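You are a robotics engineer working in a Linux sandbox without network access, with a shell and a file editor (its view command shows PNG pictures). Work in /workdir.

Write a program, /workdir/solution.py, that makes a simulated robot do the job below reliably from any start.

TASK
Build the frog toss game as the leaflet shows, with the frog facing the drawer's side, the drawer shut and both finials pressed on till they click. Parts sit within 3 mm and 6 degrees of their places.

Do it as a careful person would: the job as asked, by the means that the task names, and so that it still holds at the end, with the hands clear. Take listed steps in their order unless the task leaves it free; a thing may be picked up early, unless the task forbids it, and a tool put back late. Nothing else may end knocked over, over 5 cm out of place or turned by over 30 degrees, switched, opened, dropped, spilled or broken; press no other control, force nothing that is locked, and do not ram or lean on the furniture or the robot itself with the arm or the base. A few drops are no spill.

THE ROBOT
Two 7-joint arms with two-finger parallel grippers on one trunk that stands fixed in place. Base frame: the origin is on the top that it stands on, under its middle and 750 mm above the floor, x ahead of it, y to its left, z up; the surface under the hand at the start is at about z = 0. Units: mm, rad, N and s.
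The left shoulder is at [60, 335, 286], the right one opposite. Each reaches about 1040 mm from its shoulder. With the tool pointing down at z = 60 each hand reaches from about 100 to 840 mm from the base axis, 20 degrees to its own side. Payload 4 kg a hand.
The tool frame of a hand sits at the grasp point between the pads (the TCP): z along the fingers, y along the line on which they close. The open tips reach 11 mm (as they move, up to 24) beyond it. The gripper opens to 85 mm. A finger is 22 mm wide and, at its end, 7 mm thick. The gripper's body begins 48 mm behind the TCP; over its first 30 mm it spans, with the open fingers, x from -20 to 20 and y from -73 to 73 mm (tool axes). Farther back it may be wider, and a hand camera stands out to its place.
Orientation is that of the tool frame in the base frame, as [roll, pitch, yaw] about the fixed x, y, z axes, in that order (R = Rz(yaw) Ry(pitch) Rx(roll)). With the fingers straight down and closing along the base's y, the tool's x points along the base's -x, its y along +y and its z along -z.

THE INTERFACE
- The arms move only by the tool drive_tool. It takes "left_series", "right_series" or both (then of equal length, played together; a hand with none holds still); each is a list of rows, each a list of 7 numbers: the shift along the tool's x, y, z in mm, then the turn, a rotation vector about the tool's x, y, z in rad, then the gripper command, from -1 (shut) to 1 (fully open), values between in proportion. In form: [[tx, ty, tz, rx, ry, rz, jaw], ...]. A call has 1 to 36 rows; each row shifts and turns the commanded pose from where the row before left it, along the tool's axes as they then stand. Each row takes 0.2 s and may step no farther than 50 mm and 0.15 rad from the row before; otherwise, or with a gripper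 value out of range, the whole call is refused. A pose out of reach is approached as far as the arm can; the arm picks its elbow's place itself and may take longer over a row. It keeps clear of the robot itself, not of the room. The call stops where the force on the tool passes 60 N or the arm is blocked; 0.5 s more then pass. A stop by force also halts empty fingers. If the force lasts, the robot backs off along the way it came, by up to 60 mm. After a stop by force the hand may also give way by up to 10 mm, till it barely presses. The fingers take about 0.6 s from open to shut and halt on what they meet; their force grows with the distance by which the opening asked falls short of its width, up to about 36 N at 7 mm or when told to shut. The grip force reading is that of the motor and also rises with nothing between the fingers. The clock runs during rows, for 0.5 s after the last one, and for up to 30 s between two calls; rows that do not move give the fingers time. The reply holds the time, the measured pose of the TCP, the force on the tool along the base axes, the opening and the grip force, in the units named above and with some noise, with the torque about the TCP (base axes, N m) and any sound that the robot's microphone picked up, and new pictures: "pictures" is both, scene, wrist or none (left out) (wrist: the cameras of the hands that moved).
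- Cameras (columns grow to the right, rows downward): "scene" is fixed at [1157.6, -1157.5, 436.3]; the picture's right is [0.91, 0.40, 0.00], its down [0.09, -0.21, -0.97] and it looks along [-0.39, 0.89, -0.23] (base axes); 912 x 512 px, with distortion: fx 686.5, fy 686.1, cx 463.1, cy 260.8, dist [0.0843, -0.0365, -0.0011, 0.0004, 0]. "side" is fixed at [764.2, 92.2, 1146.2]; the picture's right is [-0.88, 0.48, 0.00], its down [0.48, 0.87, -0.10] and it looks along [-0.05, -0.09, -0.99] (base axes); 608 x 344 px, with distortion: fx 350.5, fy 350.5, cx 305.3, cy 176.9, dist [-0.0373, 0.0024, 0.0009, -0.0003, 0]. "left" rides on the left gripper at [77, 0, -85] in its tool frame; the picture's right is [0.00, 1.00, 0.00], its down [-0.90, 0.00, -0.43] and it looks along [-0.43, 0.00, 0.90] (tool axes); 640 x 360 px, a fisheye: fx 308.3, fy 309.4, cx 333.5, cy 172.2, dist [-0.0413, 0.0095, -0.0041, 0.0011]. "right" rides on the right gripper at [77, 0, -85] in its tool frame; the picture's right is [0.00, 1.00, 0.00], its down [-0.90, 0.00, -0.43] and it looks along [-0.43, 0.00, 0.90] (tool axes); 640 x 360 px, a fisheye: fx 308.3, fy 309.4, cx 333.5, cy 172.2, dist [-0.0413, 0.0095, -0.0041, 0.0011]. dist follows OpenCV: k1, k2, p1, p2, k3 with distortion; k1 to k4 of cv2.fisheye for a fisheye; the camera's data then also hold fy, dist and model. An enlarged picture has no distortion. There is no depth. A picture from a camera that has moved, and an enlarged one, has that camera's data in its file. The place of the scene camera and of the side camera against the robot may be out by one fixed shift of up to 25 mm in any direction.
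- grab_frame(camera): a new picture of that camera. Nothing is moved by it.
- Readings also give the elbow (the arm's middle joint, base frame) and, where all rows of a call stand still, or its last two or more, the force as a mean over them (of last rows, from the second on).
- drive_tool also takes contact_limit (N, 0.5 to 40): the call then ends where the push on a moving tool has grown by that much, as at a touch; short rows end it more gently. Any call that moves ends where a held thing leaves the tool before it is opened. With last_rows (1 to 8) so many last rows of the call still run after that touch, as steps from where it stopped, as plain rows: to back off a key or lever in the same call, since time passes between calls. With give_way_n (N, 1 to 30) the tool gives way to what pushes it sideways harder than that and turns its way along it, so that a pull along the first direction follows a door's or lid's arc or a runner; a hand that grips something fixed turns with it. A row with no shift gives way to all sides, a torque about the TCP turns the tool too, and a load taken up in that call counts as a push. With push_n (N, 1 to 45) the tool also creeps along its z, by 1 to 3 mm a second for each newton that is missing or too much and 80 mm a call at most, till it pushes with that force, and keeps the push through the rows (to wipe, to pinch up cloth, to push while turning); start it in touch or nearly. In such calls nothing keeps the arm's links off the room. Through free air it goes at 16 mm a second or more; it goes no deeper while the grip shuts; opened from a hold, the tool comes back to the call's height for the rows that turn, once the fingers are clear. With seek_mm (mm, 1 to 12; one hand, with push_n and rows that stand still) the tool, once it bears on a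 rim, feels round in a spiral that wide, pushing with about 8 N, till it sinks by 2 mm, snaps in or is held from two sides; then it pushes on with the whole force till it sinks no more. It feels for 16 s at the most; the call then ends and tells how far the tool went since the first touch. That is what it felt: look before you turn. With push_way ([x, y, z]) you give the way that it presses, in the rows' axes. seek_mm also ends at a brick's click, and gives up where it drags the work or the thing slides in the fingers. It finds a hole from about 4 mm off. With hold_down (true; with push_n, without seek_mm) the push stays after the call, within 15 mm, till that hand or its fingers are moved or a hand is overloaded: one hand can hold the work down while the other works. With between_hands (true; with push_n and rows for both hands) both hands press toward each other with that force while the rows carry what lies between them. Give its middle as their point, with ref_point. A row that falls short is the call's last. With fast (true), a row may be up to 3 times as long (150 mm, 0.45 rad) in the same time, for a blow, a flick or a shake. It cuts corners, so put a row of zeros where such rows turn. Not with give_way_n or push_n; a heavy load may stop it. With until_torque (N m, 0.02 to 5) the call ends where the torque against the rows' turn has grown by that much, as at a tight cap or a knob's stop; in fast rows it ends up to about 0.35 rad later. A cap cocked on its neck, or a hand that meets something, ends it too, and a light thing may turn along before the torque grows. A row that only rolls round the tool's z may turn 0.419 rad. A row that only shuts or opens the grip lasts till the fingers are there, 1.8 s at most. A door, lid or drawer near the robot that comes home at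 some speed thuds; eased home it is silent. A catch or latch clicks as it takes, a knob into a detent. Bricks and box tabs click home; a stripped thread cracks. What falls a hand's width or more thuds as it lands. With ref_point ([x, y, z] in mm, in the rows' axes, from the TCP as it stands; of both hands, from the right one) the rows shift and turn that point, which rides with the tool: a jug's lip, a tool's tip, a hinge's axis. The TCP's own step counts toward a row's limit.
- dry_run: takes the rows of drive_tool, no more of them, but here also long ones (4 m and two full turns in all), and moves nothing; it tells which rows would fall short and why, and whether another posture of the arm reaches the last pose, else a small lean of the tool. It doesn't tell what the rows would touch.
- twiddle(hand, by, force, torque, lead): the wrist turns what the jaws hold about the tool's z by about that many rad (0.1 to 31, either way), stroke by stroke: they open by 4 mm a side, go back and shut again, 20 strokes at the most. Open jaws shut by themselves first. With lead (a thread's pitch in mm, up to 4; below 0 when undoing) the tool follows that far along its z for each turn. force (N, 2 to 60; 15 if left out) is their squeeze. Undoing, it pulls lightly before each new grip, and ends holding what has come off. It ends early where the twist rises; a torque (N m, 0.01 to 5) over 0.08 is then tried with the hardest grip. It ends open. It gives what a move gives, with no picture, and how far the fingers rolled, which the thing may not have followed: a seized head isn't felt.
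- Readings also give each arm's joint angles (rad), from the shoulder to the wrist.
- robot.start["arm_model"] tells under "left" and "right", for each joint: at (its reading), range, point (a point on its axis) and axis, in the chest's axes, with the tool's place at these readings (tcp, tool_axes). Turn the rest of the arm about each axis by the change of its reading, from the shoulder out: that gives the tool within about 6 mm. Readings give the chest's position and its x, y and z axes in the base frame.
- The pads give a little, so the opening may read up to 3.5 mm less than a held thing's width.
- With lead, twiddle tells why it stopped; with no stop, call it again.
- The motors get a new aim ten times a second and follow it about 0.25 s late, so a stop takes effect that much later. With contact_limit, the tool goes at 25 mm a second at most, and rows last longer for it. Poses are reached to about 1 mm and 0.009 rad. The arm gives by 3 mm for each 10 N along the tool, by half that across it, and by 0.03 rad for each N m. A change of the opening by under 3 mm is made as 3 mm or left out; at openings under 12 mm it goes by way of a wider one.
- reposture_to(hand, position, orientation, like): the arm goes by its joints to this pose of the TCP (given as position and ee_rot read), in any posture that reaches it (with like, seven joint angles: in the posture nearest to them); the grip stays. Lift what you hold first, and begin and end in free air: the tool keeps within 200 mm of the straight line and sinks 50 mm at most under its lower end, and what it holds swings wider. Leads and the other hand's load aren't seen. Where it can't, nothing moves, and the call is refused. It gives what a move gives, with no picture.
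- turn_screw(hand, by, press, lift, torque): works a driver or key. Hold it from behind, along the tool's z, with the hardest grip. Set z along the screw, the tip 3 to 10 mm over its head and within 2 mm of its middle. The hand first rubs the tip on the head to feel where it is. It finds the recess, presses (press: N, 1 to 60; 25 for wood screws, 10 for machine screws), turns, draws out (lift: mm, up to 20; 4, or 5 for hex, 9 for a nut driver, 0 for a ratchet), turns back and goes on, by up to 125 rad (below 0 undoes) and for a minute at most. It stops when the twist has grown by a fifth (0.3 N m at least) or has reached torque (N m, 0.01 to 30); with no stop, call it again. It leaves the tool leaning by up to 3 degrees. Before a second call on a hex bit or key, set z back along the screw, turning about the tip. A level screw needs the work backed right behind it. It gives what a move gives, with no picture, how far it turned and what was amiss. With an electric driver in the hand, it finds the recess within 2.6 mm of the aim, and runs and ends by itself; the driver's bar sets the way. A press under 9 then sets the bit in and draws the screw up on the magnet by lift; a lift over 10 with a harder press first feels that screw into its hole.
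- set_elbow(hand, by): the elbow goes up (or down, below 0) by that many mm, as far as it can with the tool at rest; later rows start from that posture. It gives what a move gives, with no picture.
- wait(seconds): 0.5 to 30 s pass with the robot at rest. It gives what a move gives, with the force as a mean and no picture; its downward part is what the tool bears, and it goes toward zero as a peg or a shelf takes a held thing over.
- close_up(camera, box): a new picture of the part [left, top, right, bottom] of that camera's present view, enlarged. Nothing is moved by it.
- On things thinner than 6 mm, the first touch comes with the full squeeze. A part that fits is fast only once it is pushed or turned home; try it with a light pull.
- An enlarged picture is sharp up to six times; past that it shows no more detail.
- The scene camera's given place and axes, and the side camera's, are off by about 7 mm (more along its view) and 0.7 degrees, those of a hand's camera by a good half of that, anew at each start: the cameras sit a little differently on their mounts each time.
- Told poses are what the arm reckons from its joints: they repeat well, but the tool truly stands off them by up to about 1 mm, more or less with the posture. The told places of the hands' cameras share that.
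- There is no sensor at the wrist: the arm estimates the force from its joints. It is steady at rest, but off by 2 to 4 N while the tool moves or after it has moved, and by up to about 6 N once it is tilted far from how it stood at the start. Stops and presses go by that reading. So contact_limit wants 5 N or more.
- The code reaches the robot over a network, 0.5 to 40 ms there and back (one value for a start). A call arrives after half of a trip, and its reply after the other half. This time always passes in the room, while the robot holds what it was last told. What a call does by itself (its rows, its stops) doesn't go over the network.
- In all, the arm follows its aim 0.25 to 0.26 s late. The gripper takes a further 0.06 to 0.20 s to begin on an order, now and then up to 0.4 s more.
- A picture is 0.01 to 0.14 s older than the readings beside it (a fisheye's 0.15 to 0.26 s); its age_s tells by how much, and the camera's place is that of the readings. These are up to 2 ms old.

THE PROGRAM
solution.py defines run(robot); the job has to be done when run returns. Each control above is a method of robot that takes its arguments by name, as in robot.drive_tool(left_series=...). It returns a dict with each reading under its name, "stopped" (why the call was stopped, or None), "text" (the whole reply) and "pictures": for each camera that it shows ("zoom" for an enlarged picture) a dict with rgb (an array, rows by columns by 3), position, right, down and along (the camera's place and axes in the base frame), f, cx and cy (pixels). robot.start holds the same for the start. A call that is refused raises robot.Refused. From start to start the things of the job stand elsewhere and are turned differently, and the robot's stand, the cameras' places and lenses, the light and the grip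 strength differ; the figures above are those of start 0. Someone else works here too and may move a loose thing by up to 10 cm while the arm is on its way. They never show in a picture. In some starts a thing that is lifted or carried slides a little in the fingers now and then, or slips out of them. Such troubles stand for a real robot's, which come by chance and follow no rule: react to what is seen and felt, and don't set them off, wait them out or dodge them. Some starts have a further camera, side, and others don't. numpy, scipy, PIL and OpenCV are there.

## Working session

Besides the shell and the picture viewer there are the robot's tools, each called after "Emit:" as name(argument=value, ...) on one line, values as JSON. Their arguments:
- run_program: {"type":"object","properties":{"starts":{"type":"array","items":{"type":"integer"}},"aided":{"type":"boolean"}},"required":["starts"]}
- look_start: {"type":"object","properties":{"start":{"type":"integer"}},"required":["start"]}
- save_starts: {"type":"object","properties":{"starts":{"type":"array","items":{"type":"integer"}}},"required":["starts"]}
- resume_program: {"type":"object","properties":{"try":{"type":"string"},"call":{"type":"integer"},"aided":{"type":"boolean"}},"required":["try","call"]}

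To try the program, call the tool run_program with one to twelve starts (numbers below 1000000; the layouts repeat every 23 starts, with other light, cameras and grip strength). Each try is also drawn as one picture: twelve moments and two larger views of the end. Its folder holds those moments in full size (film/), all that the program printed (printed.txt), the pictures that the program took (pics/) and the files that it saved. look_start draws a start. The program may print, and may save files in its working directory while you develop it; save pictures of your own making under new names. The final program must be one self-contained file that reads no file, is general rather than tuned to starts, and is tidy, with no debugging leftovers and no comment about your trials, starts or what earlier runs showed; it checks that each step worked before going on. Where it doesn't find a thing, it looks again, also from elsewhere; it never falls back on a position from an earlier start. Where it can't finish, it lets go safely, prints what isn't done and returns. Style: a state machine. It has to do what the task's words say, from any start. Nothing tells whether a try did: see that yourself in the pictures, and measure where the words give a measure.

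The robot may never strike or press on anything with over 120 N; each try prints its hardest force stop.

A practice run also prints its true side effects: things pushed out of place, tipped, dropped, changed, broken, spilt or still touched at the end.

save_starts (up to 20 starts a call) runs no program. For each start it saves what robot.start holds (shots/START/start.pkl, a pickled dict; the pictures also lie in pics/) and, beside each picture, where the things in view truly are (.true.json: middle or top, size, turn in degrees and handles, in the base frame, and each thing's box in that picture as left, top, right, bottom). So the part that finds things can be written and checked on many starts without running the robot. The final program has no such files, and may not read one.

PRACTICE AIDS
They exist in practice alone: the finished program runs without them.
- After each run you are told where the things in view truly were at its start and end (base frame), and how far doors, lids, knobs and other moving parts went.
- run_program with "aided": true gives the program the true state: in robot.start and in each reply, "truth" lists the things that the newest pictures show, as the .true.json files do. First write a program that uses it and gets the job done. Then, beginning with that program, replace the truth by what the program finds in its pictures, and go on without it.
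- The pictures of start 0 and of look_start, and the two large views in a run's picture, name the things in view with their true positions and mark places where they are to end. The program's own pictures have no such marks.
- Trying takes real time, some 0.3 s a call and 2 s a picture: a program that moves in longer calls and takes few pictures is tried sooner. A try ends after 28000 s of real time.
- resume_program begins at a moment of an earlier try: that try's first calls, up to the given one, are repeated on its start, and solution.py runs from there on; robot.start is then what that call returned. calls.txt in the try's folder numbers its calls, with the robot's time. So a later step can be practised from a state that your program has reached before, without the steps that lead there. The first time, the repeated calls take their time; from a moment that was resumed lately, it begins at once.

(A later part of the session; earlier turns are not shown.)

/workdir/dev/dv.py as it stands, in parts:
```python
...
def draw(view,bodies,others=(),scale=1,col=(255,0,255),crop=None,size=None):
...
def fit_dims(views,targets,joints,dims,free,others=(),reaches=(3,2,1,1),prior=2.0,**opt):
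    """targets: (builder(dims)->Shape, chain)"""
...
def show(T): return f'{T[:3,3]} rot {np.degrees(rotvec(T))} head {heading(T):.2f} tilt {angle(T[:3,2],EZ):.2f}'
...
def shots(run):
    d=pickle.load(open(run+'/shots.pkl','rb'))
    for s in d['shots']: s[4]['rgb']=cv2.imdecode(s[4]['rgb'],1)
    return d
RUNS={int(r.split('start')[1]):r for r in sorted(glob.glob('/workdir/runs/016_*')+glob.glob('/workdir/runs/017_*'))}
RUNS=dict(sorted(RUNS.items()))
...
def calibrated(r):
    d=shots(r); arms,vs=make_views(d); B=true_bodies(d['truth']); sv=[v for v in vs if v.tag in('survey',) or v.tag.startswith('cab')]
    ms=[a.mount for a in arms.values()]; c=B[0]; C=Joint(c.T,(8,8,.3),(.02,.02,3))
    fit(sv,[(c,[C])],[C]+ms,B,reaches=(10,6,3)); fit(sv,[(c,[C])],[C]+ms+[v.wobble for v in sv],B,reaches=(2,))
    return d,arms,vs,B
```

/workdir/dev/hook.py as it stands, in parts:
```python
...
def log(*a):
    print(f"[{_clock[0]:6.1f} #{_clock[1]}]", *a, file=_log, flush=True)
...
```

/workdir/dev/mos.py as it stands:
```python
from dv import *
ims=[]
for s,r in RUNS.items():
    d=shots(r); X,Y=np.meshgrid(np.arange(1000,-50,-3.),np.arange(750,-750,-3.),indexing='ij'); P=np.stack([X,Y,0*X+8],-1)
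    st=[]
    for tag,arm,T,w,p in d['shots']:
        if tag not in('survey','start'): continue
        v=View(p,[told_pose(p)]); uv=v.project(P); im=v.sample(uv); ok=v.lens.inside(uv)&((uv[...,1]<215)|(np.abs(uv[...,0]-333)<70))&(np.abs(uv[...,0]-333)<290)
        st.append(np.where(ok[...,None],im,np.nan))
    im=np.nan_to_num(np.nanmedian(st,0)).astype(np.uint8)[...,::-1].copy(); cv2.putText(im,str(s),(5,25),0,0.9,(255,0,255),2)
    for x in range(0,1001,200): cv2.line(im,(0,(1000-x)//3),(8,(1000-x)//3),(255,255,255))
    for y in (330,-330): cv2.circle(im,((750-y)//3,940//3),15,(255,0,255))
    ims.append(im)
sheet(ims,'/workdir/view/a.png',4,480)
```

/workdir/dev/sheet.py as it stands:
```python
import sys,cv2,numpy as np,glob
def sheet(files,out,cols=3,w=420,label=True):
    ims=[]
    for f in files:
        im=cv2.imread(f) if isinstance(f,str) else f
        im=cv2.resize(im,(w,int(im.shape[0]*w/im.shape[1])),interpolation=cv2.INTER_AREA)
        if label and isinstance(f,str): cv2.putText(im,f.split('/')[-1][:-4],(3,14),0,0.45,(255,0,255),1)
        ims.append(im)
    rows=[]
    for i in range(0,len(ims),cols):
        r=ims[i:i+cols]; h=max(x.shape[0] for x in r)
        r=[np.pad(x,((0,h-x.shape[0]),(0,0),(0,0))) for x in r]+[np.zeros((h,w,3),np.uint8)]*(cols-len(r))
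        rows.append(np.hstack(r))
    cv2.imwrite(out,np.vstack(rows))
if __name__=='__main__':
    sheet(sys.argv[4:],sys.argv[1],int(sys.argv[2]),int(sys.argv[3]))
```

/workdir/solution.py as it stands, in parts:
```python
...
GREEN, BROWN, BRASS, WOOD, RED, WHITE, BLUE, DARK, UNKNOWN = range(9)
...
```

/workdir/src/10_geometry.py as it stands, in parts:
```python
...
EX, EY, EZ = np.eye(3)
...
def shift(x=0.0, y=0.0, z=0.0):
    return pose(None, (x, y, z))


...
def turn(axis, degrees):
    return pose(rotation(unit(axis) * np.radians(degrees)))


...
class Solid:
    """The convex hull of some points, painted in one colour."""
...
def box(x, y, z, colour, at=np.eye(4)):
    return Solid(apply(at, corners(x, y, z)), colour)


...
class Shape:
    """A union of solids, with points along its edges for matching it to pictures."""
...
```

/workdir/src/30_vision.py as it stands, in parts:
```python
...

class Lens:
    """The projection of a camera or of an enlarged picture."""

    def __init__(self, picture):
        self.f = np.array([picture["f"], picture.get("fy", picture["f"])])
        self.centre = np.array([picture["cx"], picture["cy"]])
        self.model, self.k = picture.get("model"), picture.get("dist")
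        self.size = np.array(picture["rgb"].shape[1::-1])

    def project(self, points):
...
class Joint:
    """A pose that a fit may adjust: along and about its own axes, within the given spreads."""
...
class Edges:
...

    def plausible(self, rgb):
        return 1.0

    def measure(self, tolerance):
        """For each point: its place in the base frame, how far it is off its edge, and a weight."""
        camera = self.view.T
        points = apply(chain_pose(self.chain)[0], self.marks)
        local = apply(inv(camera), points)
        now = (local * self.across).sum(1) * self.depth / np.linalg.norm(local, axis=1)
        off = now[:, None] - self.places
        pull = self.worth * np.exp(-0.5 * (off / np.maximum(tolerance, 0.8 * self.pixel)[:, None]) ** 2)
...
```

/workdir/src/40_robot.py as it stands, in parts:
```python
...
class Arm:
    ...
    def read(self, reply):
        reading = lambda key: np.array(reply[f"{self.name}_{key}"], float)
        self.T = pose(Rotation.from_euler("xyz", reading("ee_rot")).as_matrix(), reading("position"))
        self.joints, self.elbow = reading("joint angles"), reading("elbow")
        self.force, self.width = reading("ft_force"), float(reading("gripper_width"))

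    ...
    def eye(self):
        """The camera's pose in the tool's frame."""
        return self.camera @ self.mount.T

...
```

```bash
cd /workdir/dev && python3 mos.py && cat > s1.py <<'E'
from dv import *
d=shots(RUNS[15])
ims=[s[4]['rgb'][...,::-1].copy() for s in d['shots'] if s[0] in('survey','start')]
sheet(ims,'/workdir/view/b.png',3,640)
E
python3 s1.py; awk '/^==/{s=$2} /cabinet|drawer|paddle|tall post/{print s,$0}' ../alltruth.txt | cut -c1-110 | head -0; python3 - <<'E'
import re
cur=None
for l in open('/workdir/alltruth.txt'):
    if l.startswith('=='): print(); print(l.split()[1],end=': '); continue
    m=re.match(r'\s+(.*?) \[(.*?)\] \[(.*?)\] (\S+) (\S+) \[(.*?)\]',l)
    n,c,s,y,t,f=m.groups(); c=[int(float(x)) for x in c.split(',')]
    if n in('frog game cabinet','token drawer') or (int(t)>1 and n!='paddle wheel'): print(n.split()[-1],c[:2] if 'cab' in n else c,int(float(y)),f't{t}' if int(t) else '',end=' | ')
E
```

```text
0: bridge [728, -381, 27] -81 t11 | finial [597, -396, 12] -4 t82 | cabinet [558, 54] 105  | drawer [502, -247, 30] 88  | 
1: cabinet [457, -11] 148  | post [560, 119, 11] 52 t90 | drawer [454, -305, 30] 90  | 
2: bridge [644, -415, 27] 133 t11 | cabinet [461, 22] 10  | drawer [418, -297, 30] 88  | 
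3: bridge [693, -393, 27] 66 t11 | frog [749, -180, 30] -27 t35 | cabinet [597, 57] -14  | drawer [497, -248, 30] 90  | 
4: bridge [665, -397, 27] -63 t11 | bridge [685, -281, 27] -117 t11 | cabinet [553, 59] 177  | drawer [411, -204, 30] 86  | 
5: frog [741, -357, 30] -113 t24 | cabinet [562, -90] -13  | drawer [491, -394, 30] 88  | 
6: bridge [696, -417, 22] -152 t77 | frog [767, -219, 30] 33 t35 | finial [503, -484, 13] -162 t143 | cabinet [554, 12] 16  | drawer [504, -305, 30] 90  | 
7: frog [708, -188, 38] -27 t5 | finial [563, -428, 12] -2 t85 | cabinet [539, 14] -22  | drawer [493, -273, 30] 89  | 
8: frog [729, -226, 28] 58 t24 | finial [736, -347, 13] 33 t143 | finial [738, -398, 12] -149 t180 | cabinet [606, -8] -26  | drawer [477, -302, 30] 89  | 
9: bridge [705, -312, 21] 7 t92 | bridge [740, -351, 27] 127 t11 | frog [757, -171, 30] 149 t35 | finial [581, -111, 15] 133 t23 | cabinet [599, 52] -13  | drawer [504, -255, 30] 90  | 
10: frog [605, -240, 38] 96 t6 | cabinet [460, -47] -165  | drawer [385, -391, 30] -13  | 
11: bridge [740, -376, 27] -121 t11 | bridge [745, -283, 27] -38 t11 | cabinet [536, -17] 86  | drawer [504, -305, 30] 90  | 
12: bridge [681, -343, 27] 130 t11 | frog [705, -212, 30] -123 t24 | finial [585, -453, 12] 4 t85 | cabinet [422, 62] 2  | post [397, 234, 19] -113 t90 | drawer [455, -305, 30] 88  | 
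13: bridge [633, -365, 27] 134 t11 | cabinet [443, 41] -169  | drawer [455, -247, 30] 92  | 
14: cabinet [597, -8] 79  | drawer [494, -304, 30] 87  | 
15: bridge [605, -132, 27] 76 t11 | bridge [795, -96, 27] 77 t11 | cabinet [431, -54] 15  | drawer [640, -328, 30] 142  | 
16: bridge [656, -494, 27] 108 t11 | frog [610, -227, 36] -137 t24 | cabinet [429, -40] 79  | drawer [424, -364, 30] 90  | 
17: bridge [631, -392, 27] -147 t11 | frog [704, -219, 30] -38 t35 | cabinet [496, 56] -163  | post [577, 271, 23] 140 t90 | drawer [452, -267, 30] 92  | 
18: bridge [681, -399, 14] 77 t90 | bridge [713, -259, 10] -36 t96 | frog [604, -218, 38] 77 t6 | cabinet [565, 12] 8  | drawer [472, -354, 30] 96  | 
19: bridge [646, -420, 27] -87 t11 | bridge [720, -352, 27] -2 t11 | frog [761, -244, 17] -89 t137 | finial [566, -456, 11] -176 t83 | cabinet [579, 13] -96  | drawer [479, -308, 30] 92  | 
20: bridge [715, -343, 27] -10 t11 | frog [662, -103, 27] 176 t76 | cabinet [485, 51] 167  | post [573, 172, 11] -151 t90 | drawer [485, -309, 30] 87  | 
21: bridge [599, -254, 24] 9 t54 | bridge [630, -369, 27] -176 t11 | frog [526, -183, 38] 28 t41 | finial [651, -448, 12] -177 t85 | cabinet [474, 4] -179  | drawer [407, -337, 30] 101  | 
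22: bridge [647, -347, 27] 137 t11 | bridge [659, -415, 27] 166 t11 | finial [553, -209, 11] -162 t83 | cabinet [597, -45] 83  | drawer [412, -389, 30] 101  | /workdir/dev/mos.py:10: RuntimeWarning: All-NaN slice encountered
  im=np.nan_to_num(np.nanmedian(st,0)).astype(np.uint8)[...,::-1].copy(); cv2.putText(im,str(s),(5,25),0,0.9,(255,0,255),2)
```

View /workdir/view/a.png

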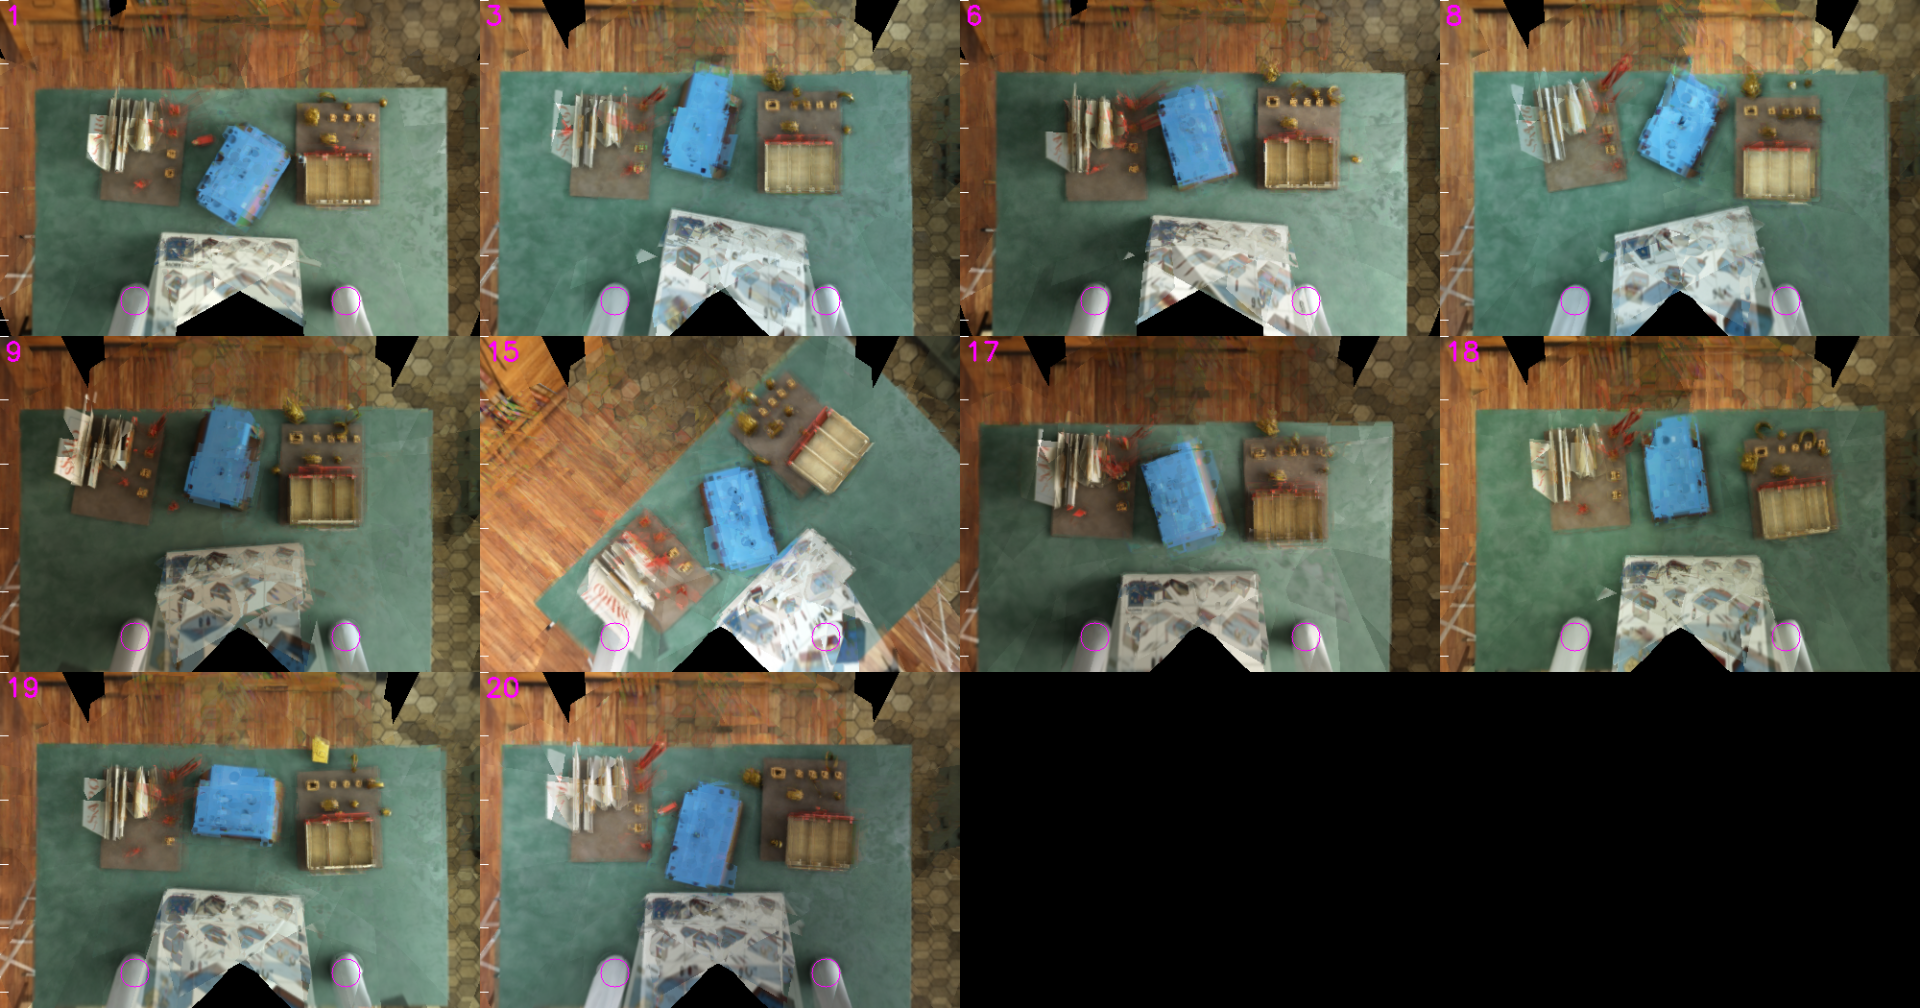

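View /workdir/view/b.png

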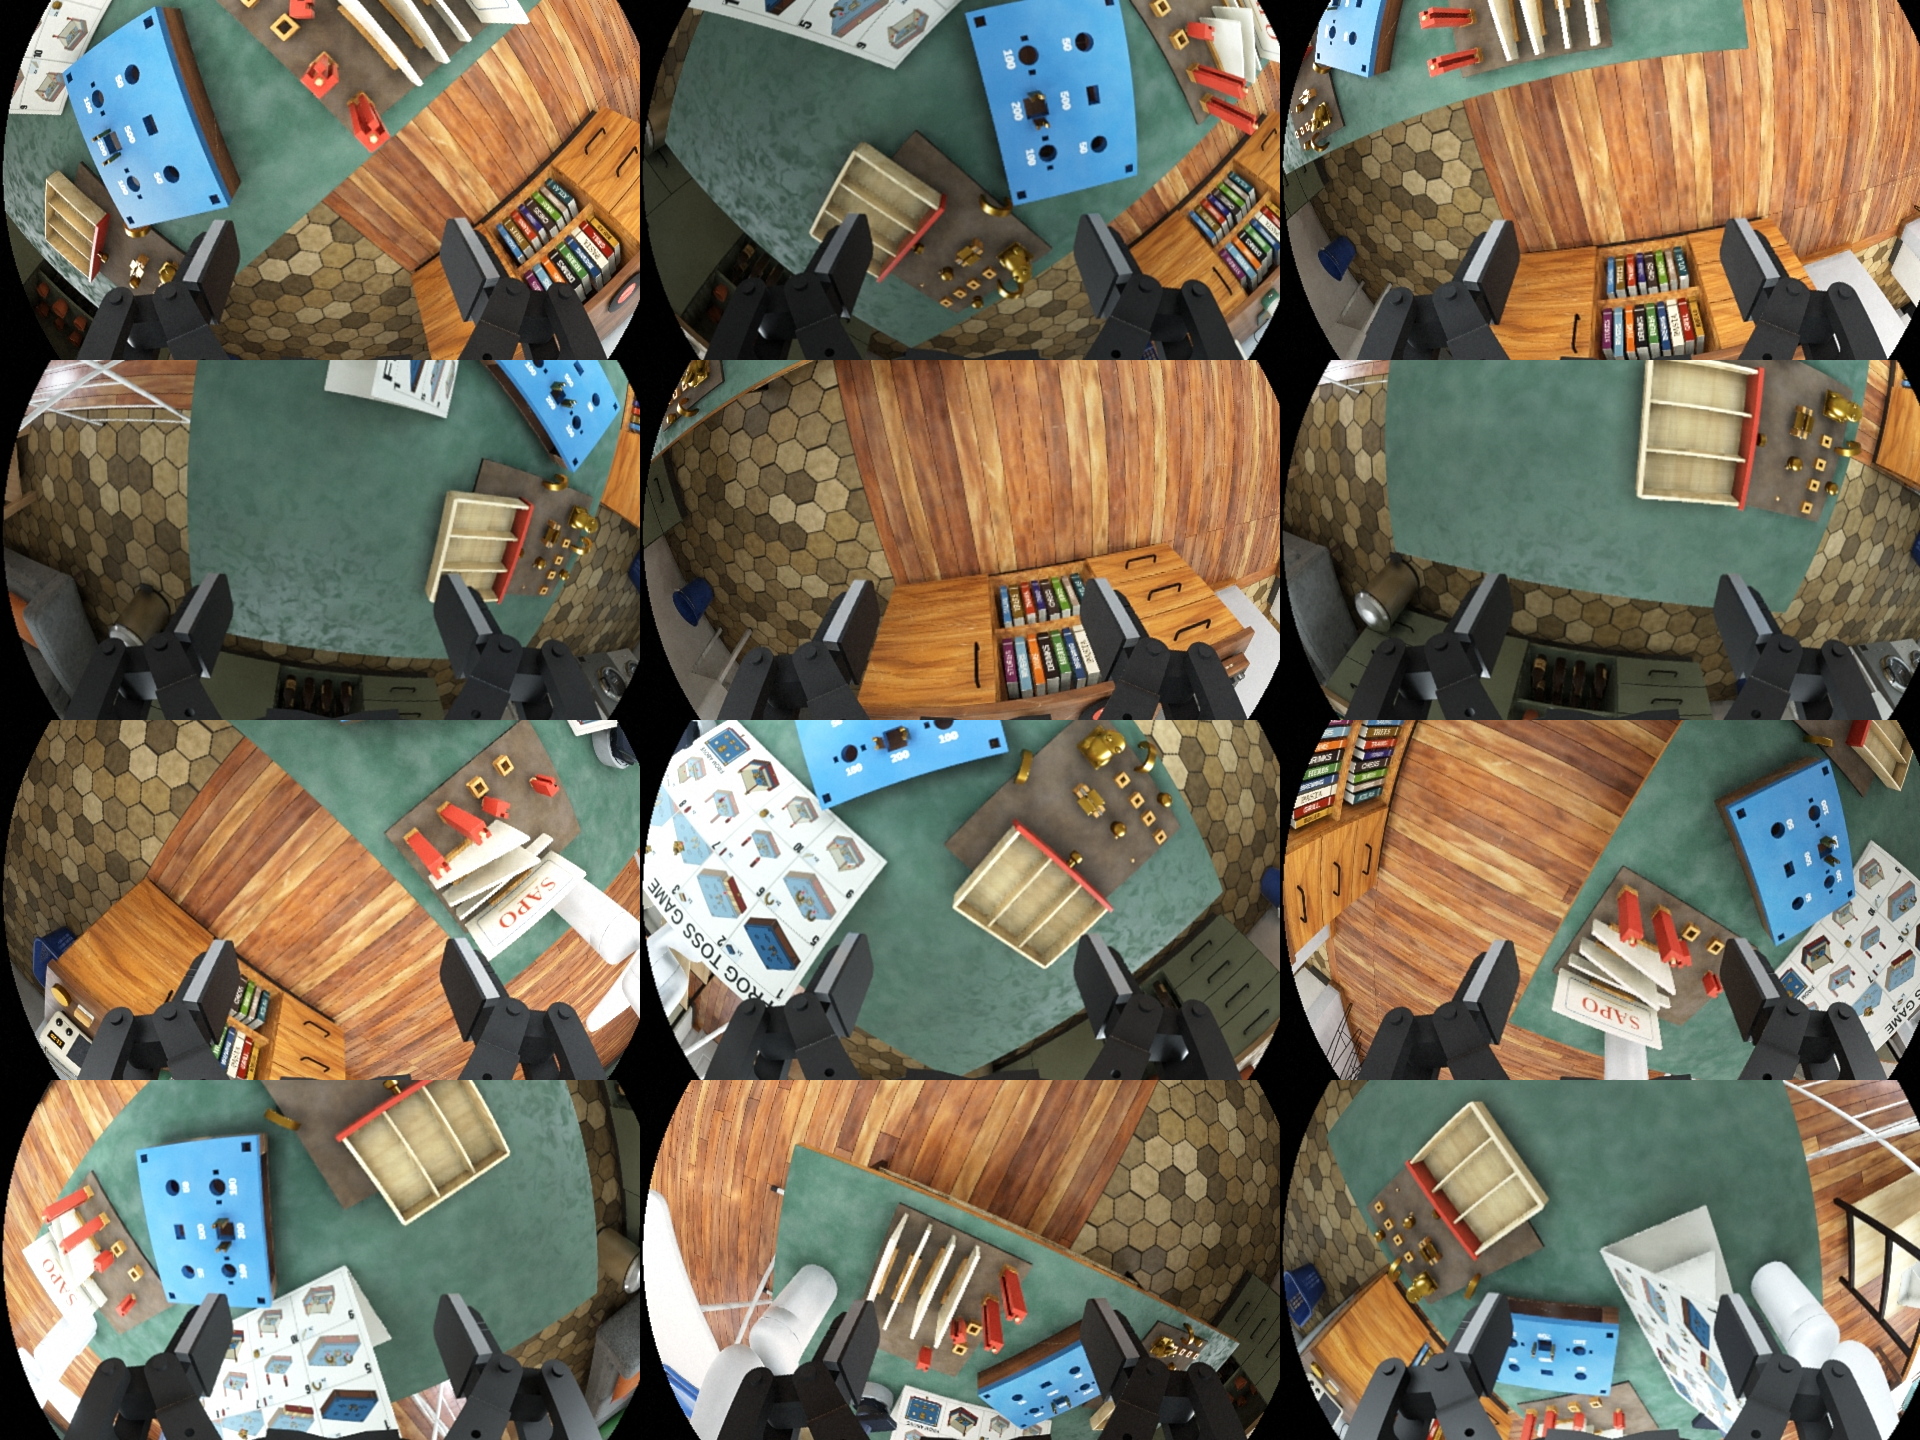

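```bash
cd /workdir/dev && cat c2.py c3.py
```

```text
from dv import *
out={}
for s,r in RUNS.items():
    d,arms,vs,B=calibrated(r); sv=[v for v in vs if v.tag!='start']
    for b in B[1:]:
        if b.name in('drawer','brass tray','wood tray','side fence','back board','front rail','tall post'):
            J=Joint(b.T,2,1); sh=fit(sv,[(b,[J])],[J],B,reaches=(3,1.5)); 
    tilted=[np.array(t['centre']) for t in d['truth'] if t['tilt']>2 and 'wheel' not in t['name']]
    S=[]
    for vi,v in enumerate(vs):
        px=np.stack(np.meshgrid(np.arange(0,v.lens.size[0],5.),np.arange(0,v.lens.size[1],5.)),-1); T=v.T
        rays=v.lens.rays(px).reshape(-1,3)@T[:3,:3].T
        dist,wh,col,nrm=cast(T[:3,3],rays,B+v.robot_parts+[Body(Shape([ellipsoid((45,45,45),UNKNOWN)],1e3),shift(*c)) for c in tilted])
        g=T[:3,3]+rays*(-T[2,3]/np.minimum(rays[:,2:],-1e-3))
        col=np.where(wh<0,np.where((g[:,0]>380)&(g[:,0]<700)&(np.abs(g[:,1])<560)&(s!=15),GREEN,UNKNOWN),col)
        names=np.array([b.name for b in B]+['robot']*len(v.robot_parts)+['x']*len(tilted)+['none'])[wh]
        col=np.where((names=='drawer')&(col==WOOD),10,col)
        col=col.reshape(px.shape[:2]); same=ndimage.minimum_filter(col,3)==ndimage.maximum_filter(col,3)
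        same&=(v.lens.rays(px)[...,2]>0.6)
        S.append(np.c_[v.sample(px)[same],col[same],np.full(same.sum(),vi),np.full(same.sum(),v.arm.side)])
    out[s]=np.vstack(S)
pickle.dump(out,open('/workdir/view/colours.pkl','wb'))
from dv import *
out=pickle.load(open('/workdir/view/colours.pkl','rb'))
S=np.vstack(list(out.values()))
L=np.log(S[:,:3]+8); u=L[:,0]-L[:,1]; w=L[:,2]-L[:,1]; br=S[:,:3].max(1)
for c,n in enumerate('GREEN BROWN BRASS WOOD RED WHITE BLUE WALNUT DARK UNK DRAWER'.split()):
    i=S[:,3]==c; P=[2,10,50,90,98]
    print(f'{n:7s}',i.sum(),'u',np.percentile(u[i],P),'w',np.percentile(w[i],P),'u+.42w',np.percentile((u+.42*w)[i],P),'max',np.percentile(br[i],P).astype(int))
```

```bash
cd /workdir && python3 - <<'E'
import re
p='src/30_vision.py'; s=open(p).read()
s=s.replace('''class Lens:
''','''def ramp(x, zero, one):
    return np.clip((x - zero) / (one - zero), 0, 1)


def colour_table():
    """For 64 levels of red, green and blue: how well they match each colour. 0.5 is "may be"."""
    r, g, b = np.meshgrid(*[np.arange(2, 256, 4, dtype=np.float32)] * 3, indexing="ij")
    reddish, bluish, light = np.log((r + 8) / (g + 8)), np.log((b + 8) / (g + 8)), np.maximum(np.maximum(r, g), b)
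    hue = reddish + 0.42 * bluish
    dim, glare = 0.5 * ramp(light, 45, 22), 0.5 * ramp(light, 170, 220) * ramp(reddish, -0.2, -0.1)
    warm = ramp(reddish, -0.08, 0.0) * ramp(hue, 0.42, 0.25)
    table = np.ones(r.shape + (10,), np.float32)
    table[..., GREEN] = ramp(reddish, -0.03, -0.11) * ramp(bluish, 0.1, 0.02) * ramp(bluish, -0.48, -0.33)
    table[..., BROWN] = warm * ramp(bluish, -0.46, -0.32) * ramp(hue, 0.25, 0.15) * ramp(light, 175, 135)
    table[..., BRASS] = np.maximum(ramp(bluish, -0.3, -0.62) * ramp(hue, 0.3, 0.15), np.maximum(dim, glare * warm))
    table[..., WOOD] = np.maximum(warm * ramp(bluish, -0.2, -0.34) * ramp(bluish, -1.15, -0.8) * ramp(light, 40, 75), glare)
    table[..., RED] = np.maximum(ramp(hue, 0.2, 0.42), 0.6 * dim)
    table[..., WHITE] = ramp(reddish, -0.11, -0.05) * ramp(reddish, 0.3, 0.18) * ramp(bluish, -0.55, -0.36) * ramp(light, 85, 140)
    table[..., BLUE] = ramp(reddish, -0.06, -0.2) * ramp(bluish, 0.0, 0.1)
    table[..., WALNUT] = np.maximum(ramp(reddish, -0.05, 0.05) * ramp(light, 150, 110), 2 * dim)
    table[..., DARK] = np.maximum(ramp(light, 110, 60), 0.5)
    return table


COLOUR_TABLE = colour_table()


def matches(rgb, colour):
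    level = rgb.astype(np.uint8) >> 2
    return COLOUR_TABLE[level[..., 0], level[..., 1], level[..., 2], colour]


class Lens:
''')
s=s.replace('''    def plausible(self, rgb):
        return 1.0
''','''    def plausible(self, rgb):
        """For each place on the lines: whether the colours on its two sides are as expected."""
        index, result = np.arange(2, self.STEPS - 2), 1.0
        for side, step in enumerate((-3, 3)):
            own, here, there = self.own[side, :, None], self.colours[side, :, None], self.colours[1 - side, :, None]
            match = matches(rgb[:, np.clip(index + step, 0, self.STEPS - 1)], np.where(own, here, there))
            alike = CONFUSABLE[there, here] | (there == DARK)
            result = result * np.where(own, 0.15 + 0.85 * ramp(match, 0, 0.5), 1 - 0.8 * ramp(match, 0.5, 1) * ~alike)
        return result
''')
s=s.replace('''COLOUR_TABLE = colour_table()
''','''COLOUR_TABLE = colour_table()
CONFUSABLE = np.eye(10, dtype=bool)     # [a, b]: a thing of colour b may look like colour a
CONFUSABLE[:, UNKNOWN] = True
CONFUSABLE[BRASS, [WOOD, WALNUT, DARK]] = CONFUSABLE[WOOD, [BRASS, WHITE, WALNUT]] = True
CONFUSABLE[WHITE, [WOOD, BROWN]] = CONFUSABLE[WALNUT, [BROWN, WOOD, BRASS, RED, DARK]] = True
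CONFUSABLE[BROWN, [WALNUT, WOOD, WHITE, DARK]] = CONFUSABLE[RED, WALNUT] = True
''')
open(p,'w').write(s)
E
cd dev; cat > s2.py <<'E'
from dv import *
d=shots(RUNS[9]); print({s[4]['rgb'].shape for s in d['shots']})
ims=[]
for st in (9,19,6):
  d=shots(RUNS[st]); S=[s for s in d['shots'] if s[0].startswith(('brass','finial'))][1::6][:3]
  for s in S:
    rgb=cv2.resize(s[4]['rgb'],(320,320),interpolation=cv2.INTER_AREA); sm=cv2.GaussianBlur(rgb,(0,0),.6)
    ims+= [rgb[...,::-1].copy(),(np.stack([matches(sm,c) for c in (BROWN,GREEN,BRASS)],-1)*255).astype(np.uint8)]
sheet(ims,'/workdir/view/a.png',6,300)
E
python3 s2.py
```

```text
{(360, 640, 3), (640, 640, 3)}
```

View /workdir/view/a.png

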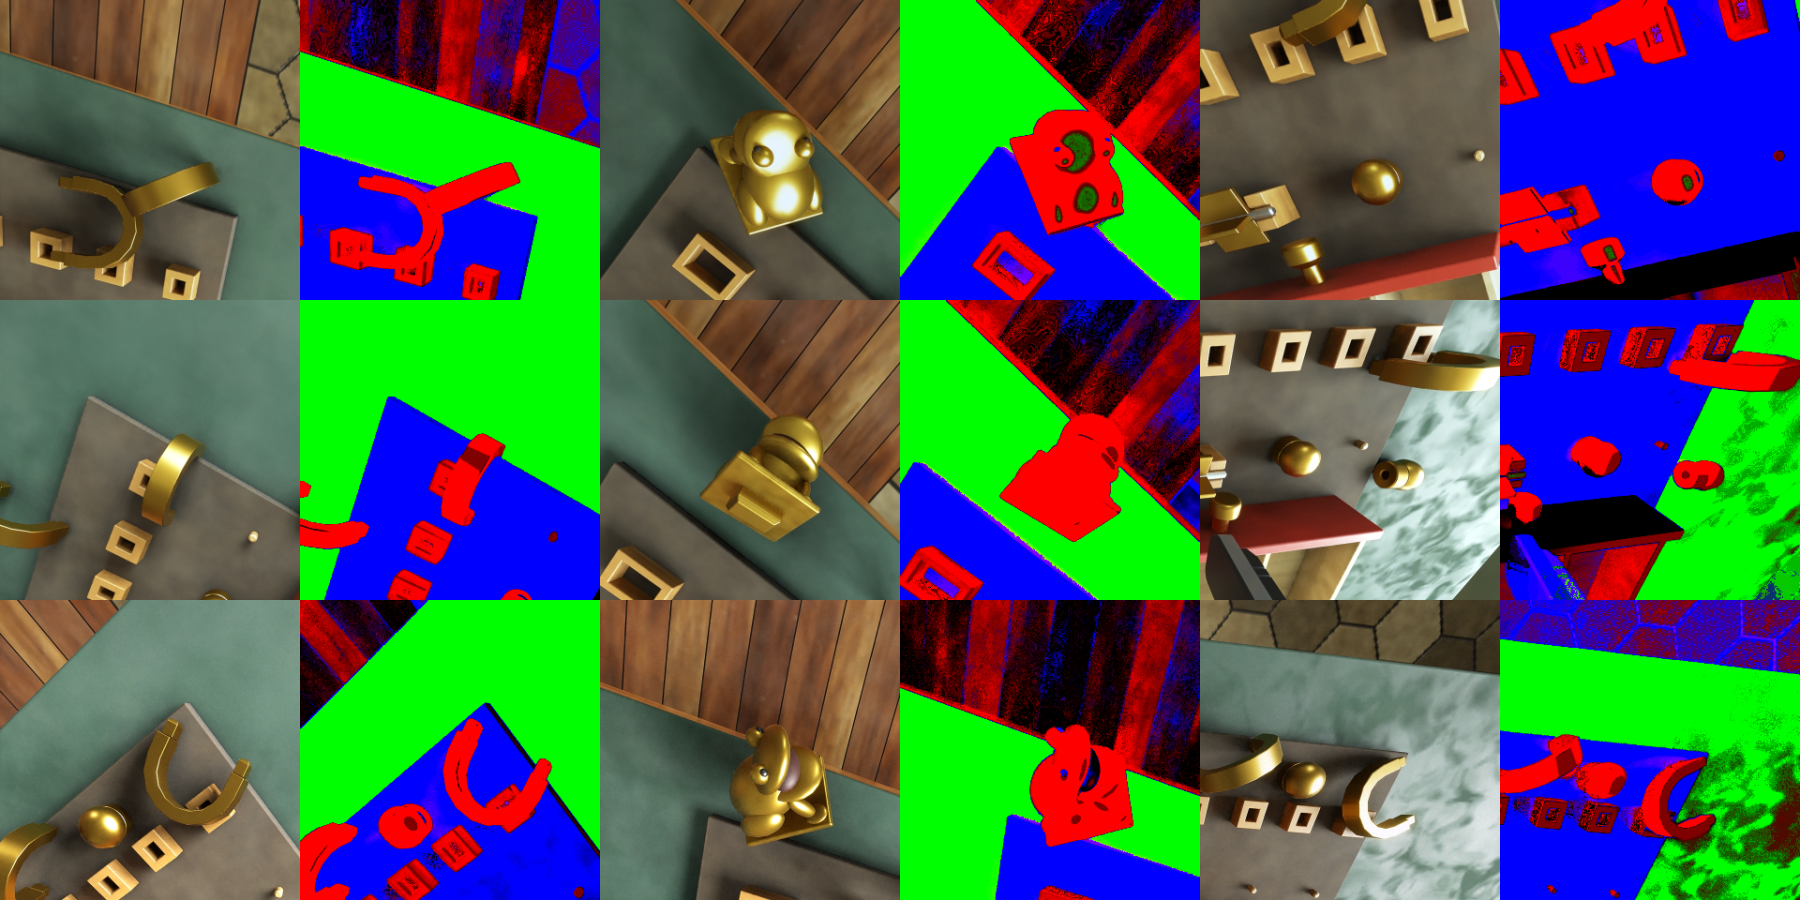

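```bash
cd /workdir && python3 - <<'E'
p='src/30_vision.py'; s=open(p).read()
s=s.replace('''0.5 * ramp(light, 170, 220) * ramp(reddish, -0.2, -0.1)
''','''0.5 * ramp(r, 165, 215) * ramp(reddish, -0.2, -0.1)
''')
s=s.replace("ramp(bluish, -0.48, -0.33)\n","ramp(bluish, -0.48, -0.33) * (1 - 2 * glare)\n")
s=s.replace("np.maximum(dim, glare * warm))","np.maximum(dim, glare))")
open(p,'w').write(s)
E
cd dev; cat > l1.py <<'E'
from dv import *
def leaf(d):
    return Shape([box(d['w'],(0,d['d']),(0,d['t']),WHITE),Solid([(x,y+k,z) for x in(-d['w2'],d['w2']) for y,z in((d['y0'],d['t']),(d['y1'],d['h'])) for k in(0,3)],WHITE)],4)
ims=[]
for st,T in ((20,shift(262,0)@turn(EZ,90)),(19,shift(268,18)@turn(EZ,88))):
    d,arms,vs,B=calibrated(RUNS[st]); sv=[v for v in vs if v.tag=='survey']
    J=Joint(T,(20,20,.01),(.01,.01,3)); dims=dict(w=210,d=170,t=4,w2=210,y0=10,y1=130,h=270)
    b=fit_dims(sv,[(leaf,[J])],[J],dims,list(dims),B,reaches=(25,25,15,15,8,8,4,3),prior=40,outline_only=True); print(show(J.T))
    ims+=[draw(v,b) for v in sv[5:]][-3:]
sheet(ims,'/workdir/view/a.png',3,600)
E
python3 l1.py
```

```text
w=211.02(0.42) d=169.43(1.98) t=3.69(0.56) w2=210.83(0.14) y0=-23.57(1.81) y1=127.13(2.06) h=265.82(1.53)
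found 0.81 rms 0.712
[285.87  13.7    0.  ] rot [ 0.   -0.   90.34] head 90.34 tilt 0.00
w=210.37(0.43) d=162.58(1.76) t=3.49(0.54) w2=210.65(0.15) y0=-30.92(1.52) y1=118.07(2.37) h=266.47(3.04)
found 0.8 rms 0.69
[277.65  24.13   0.  ] rot [ 0.   -0.   86.33] head 86.33 tilt 0.00
```

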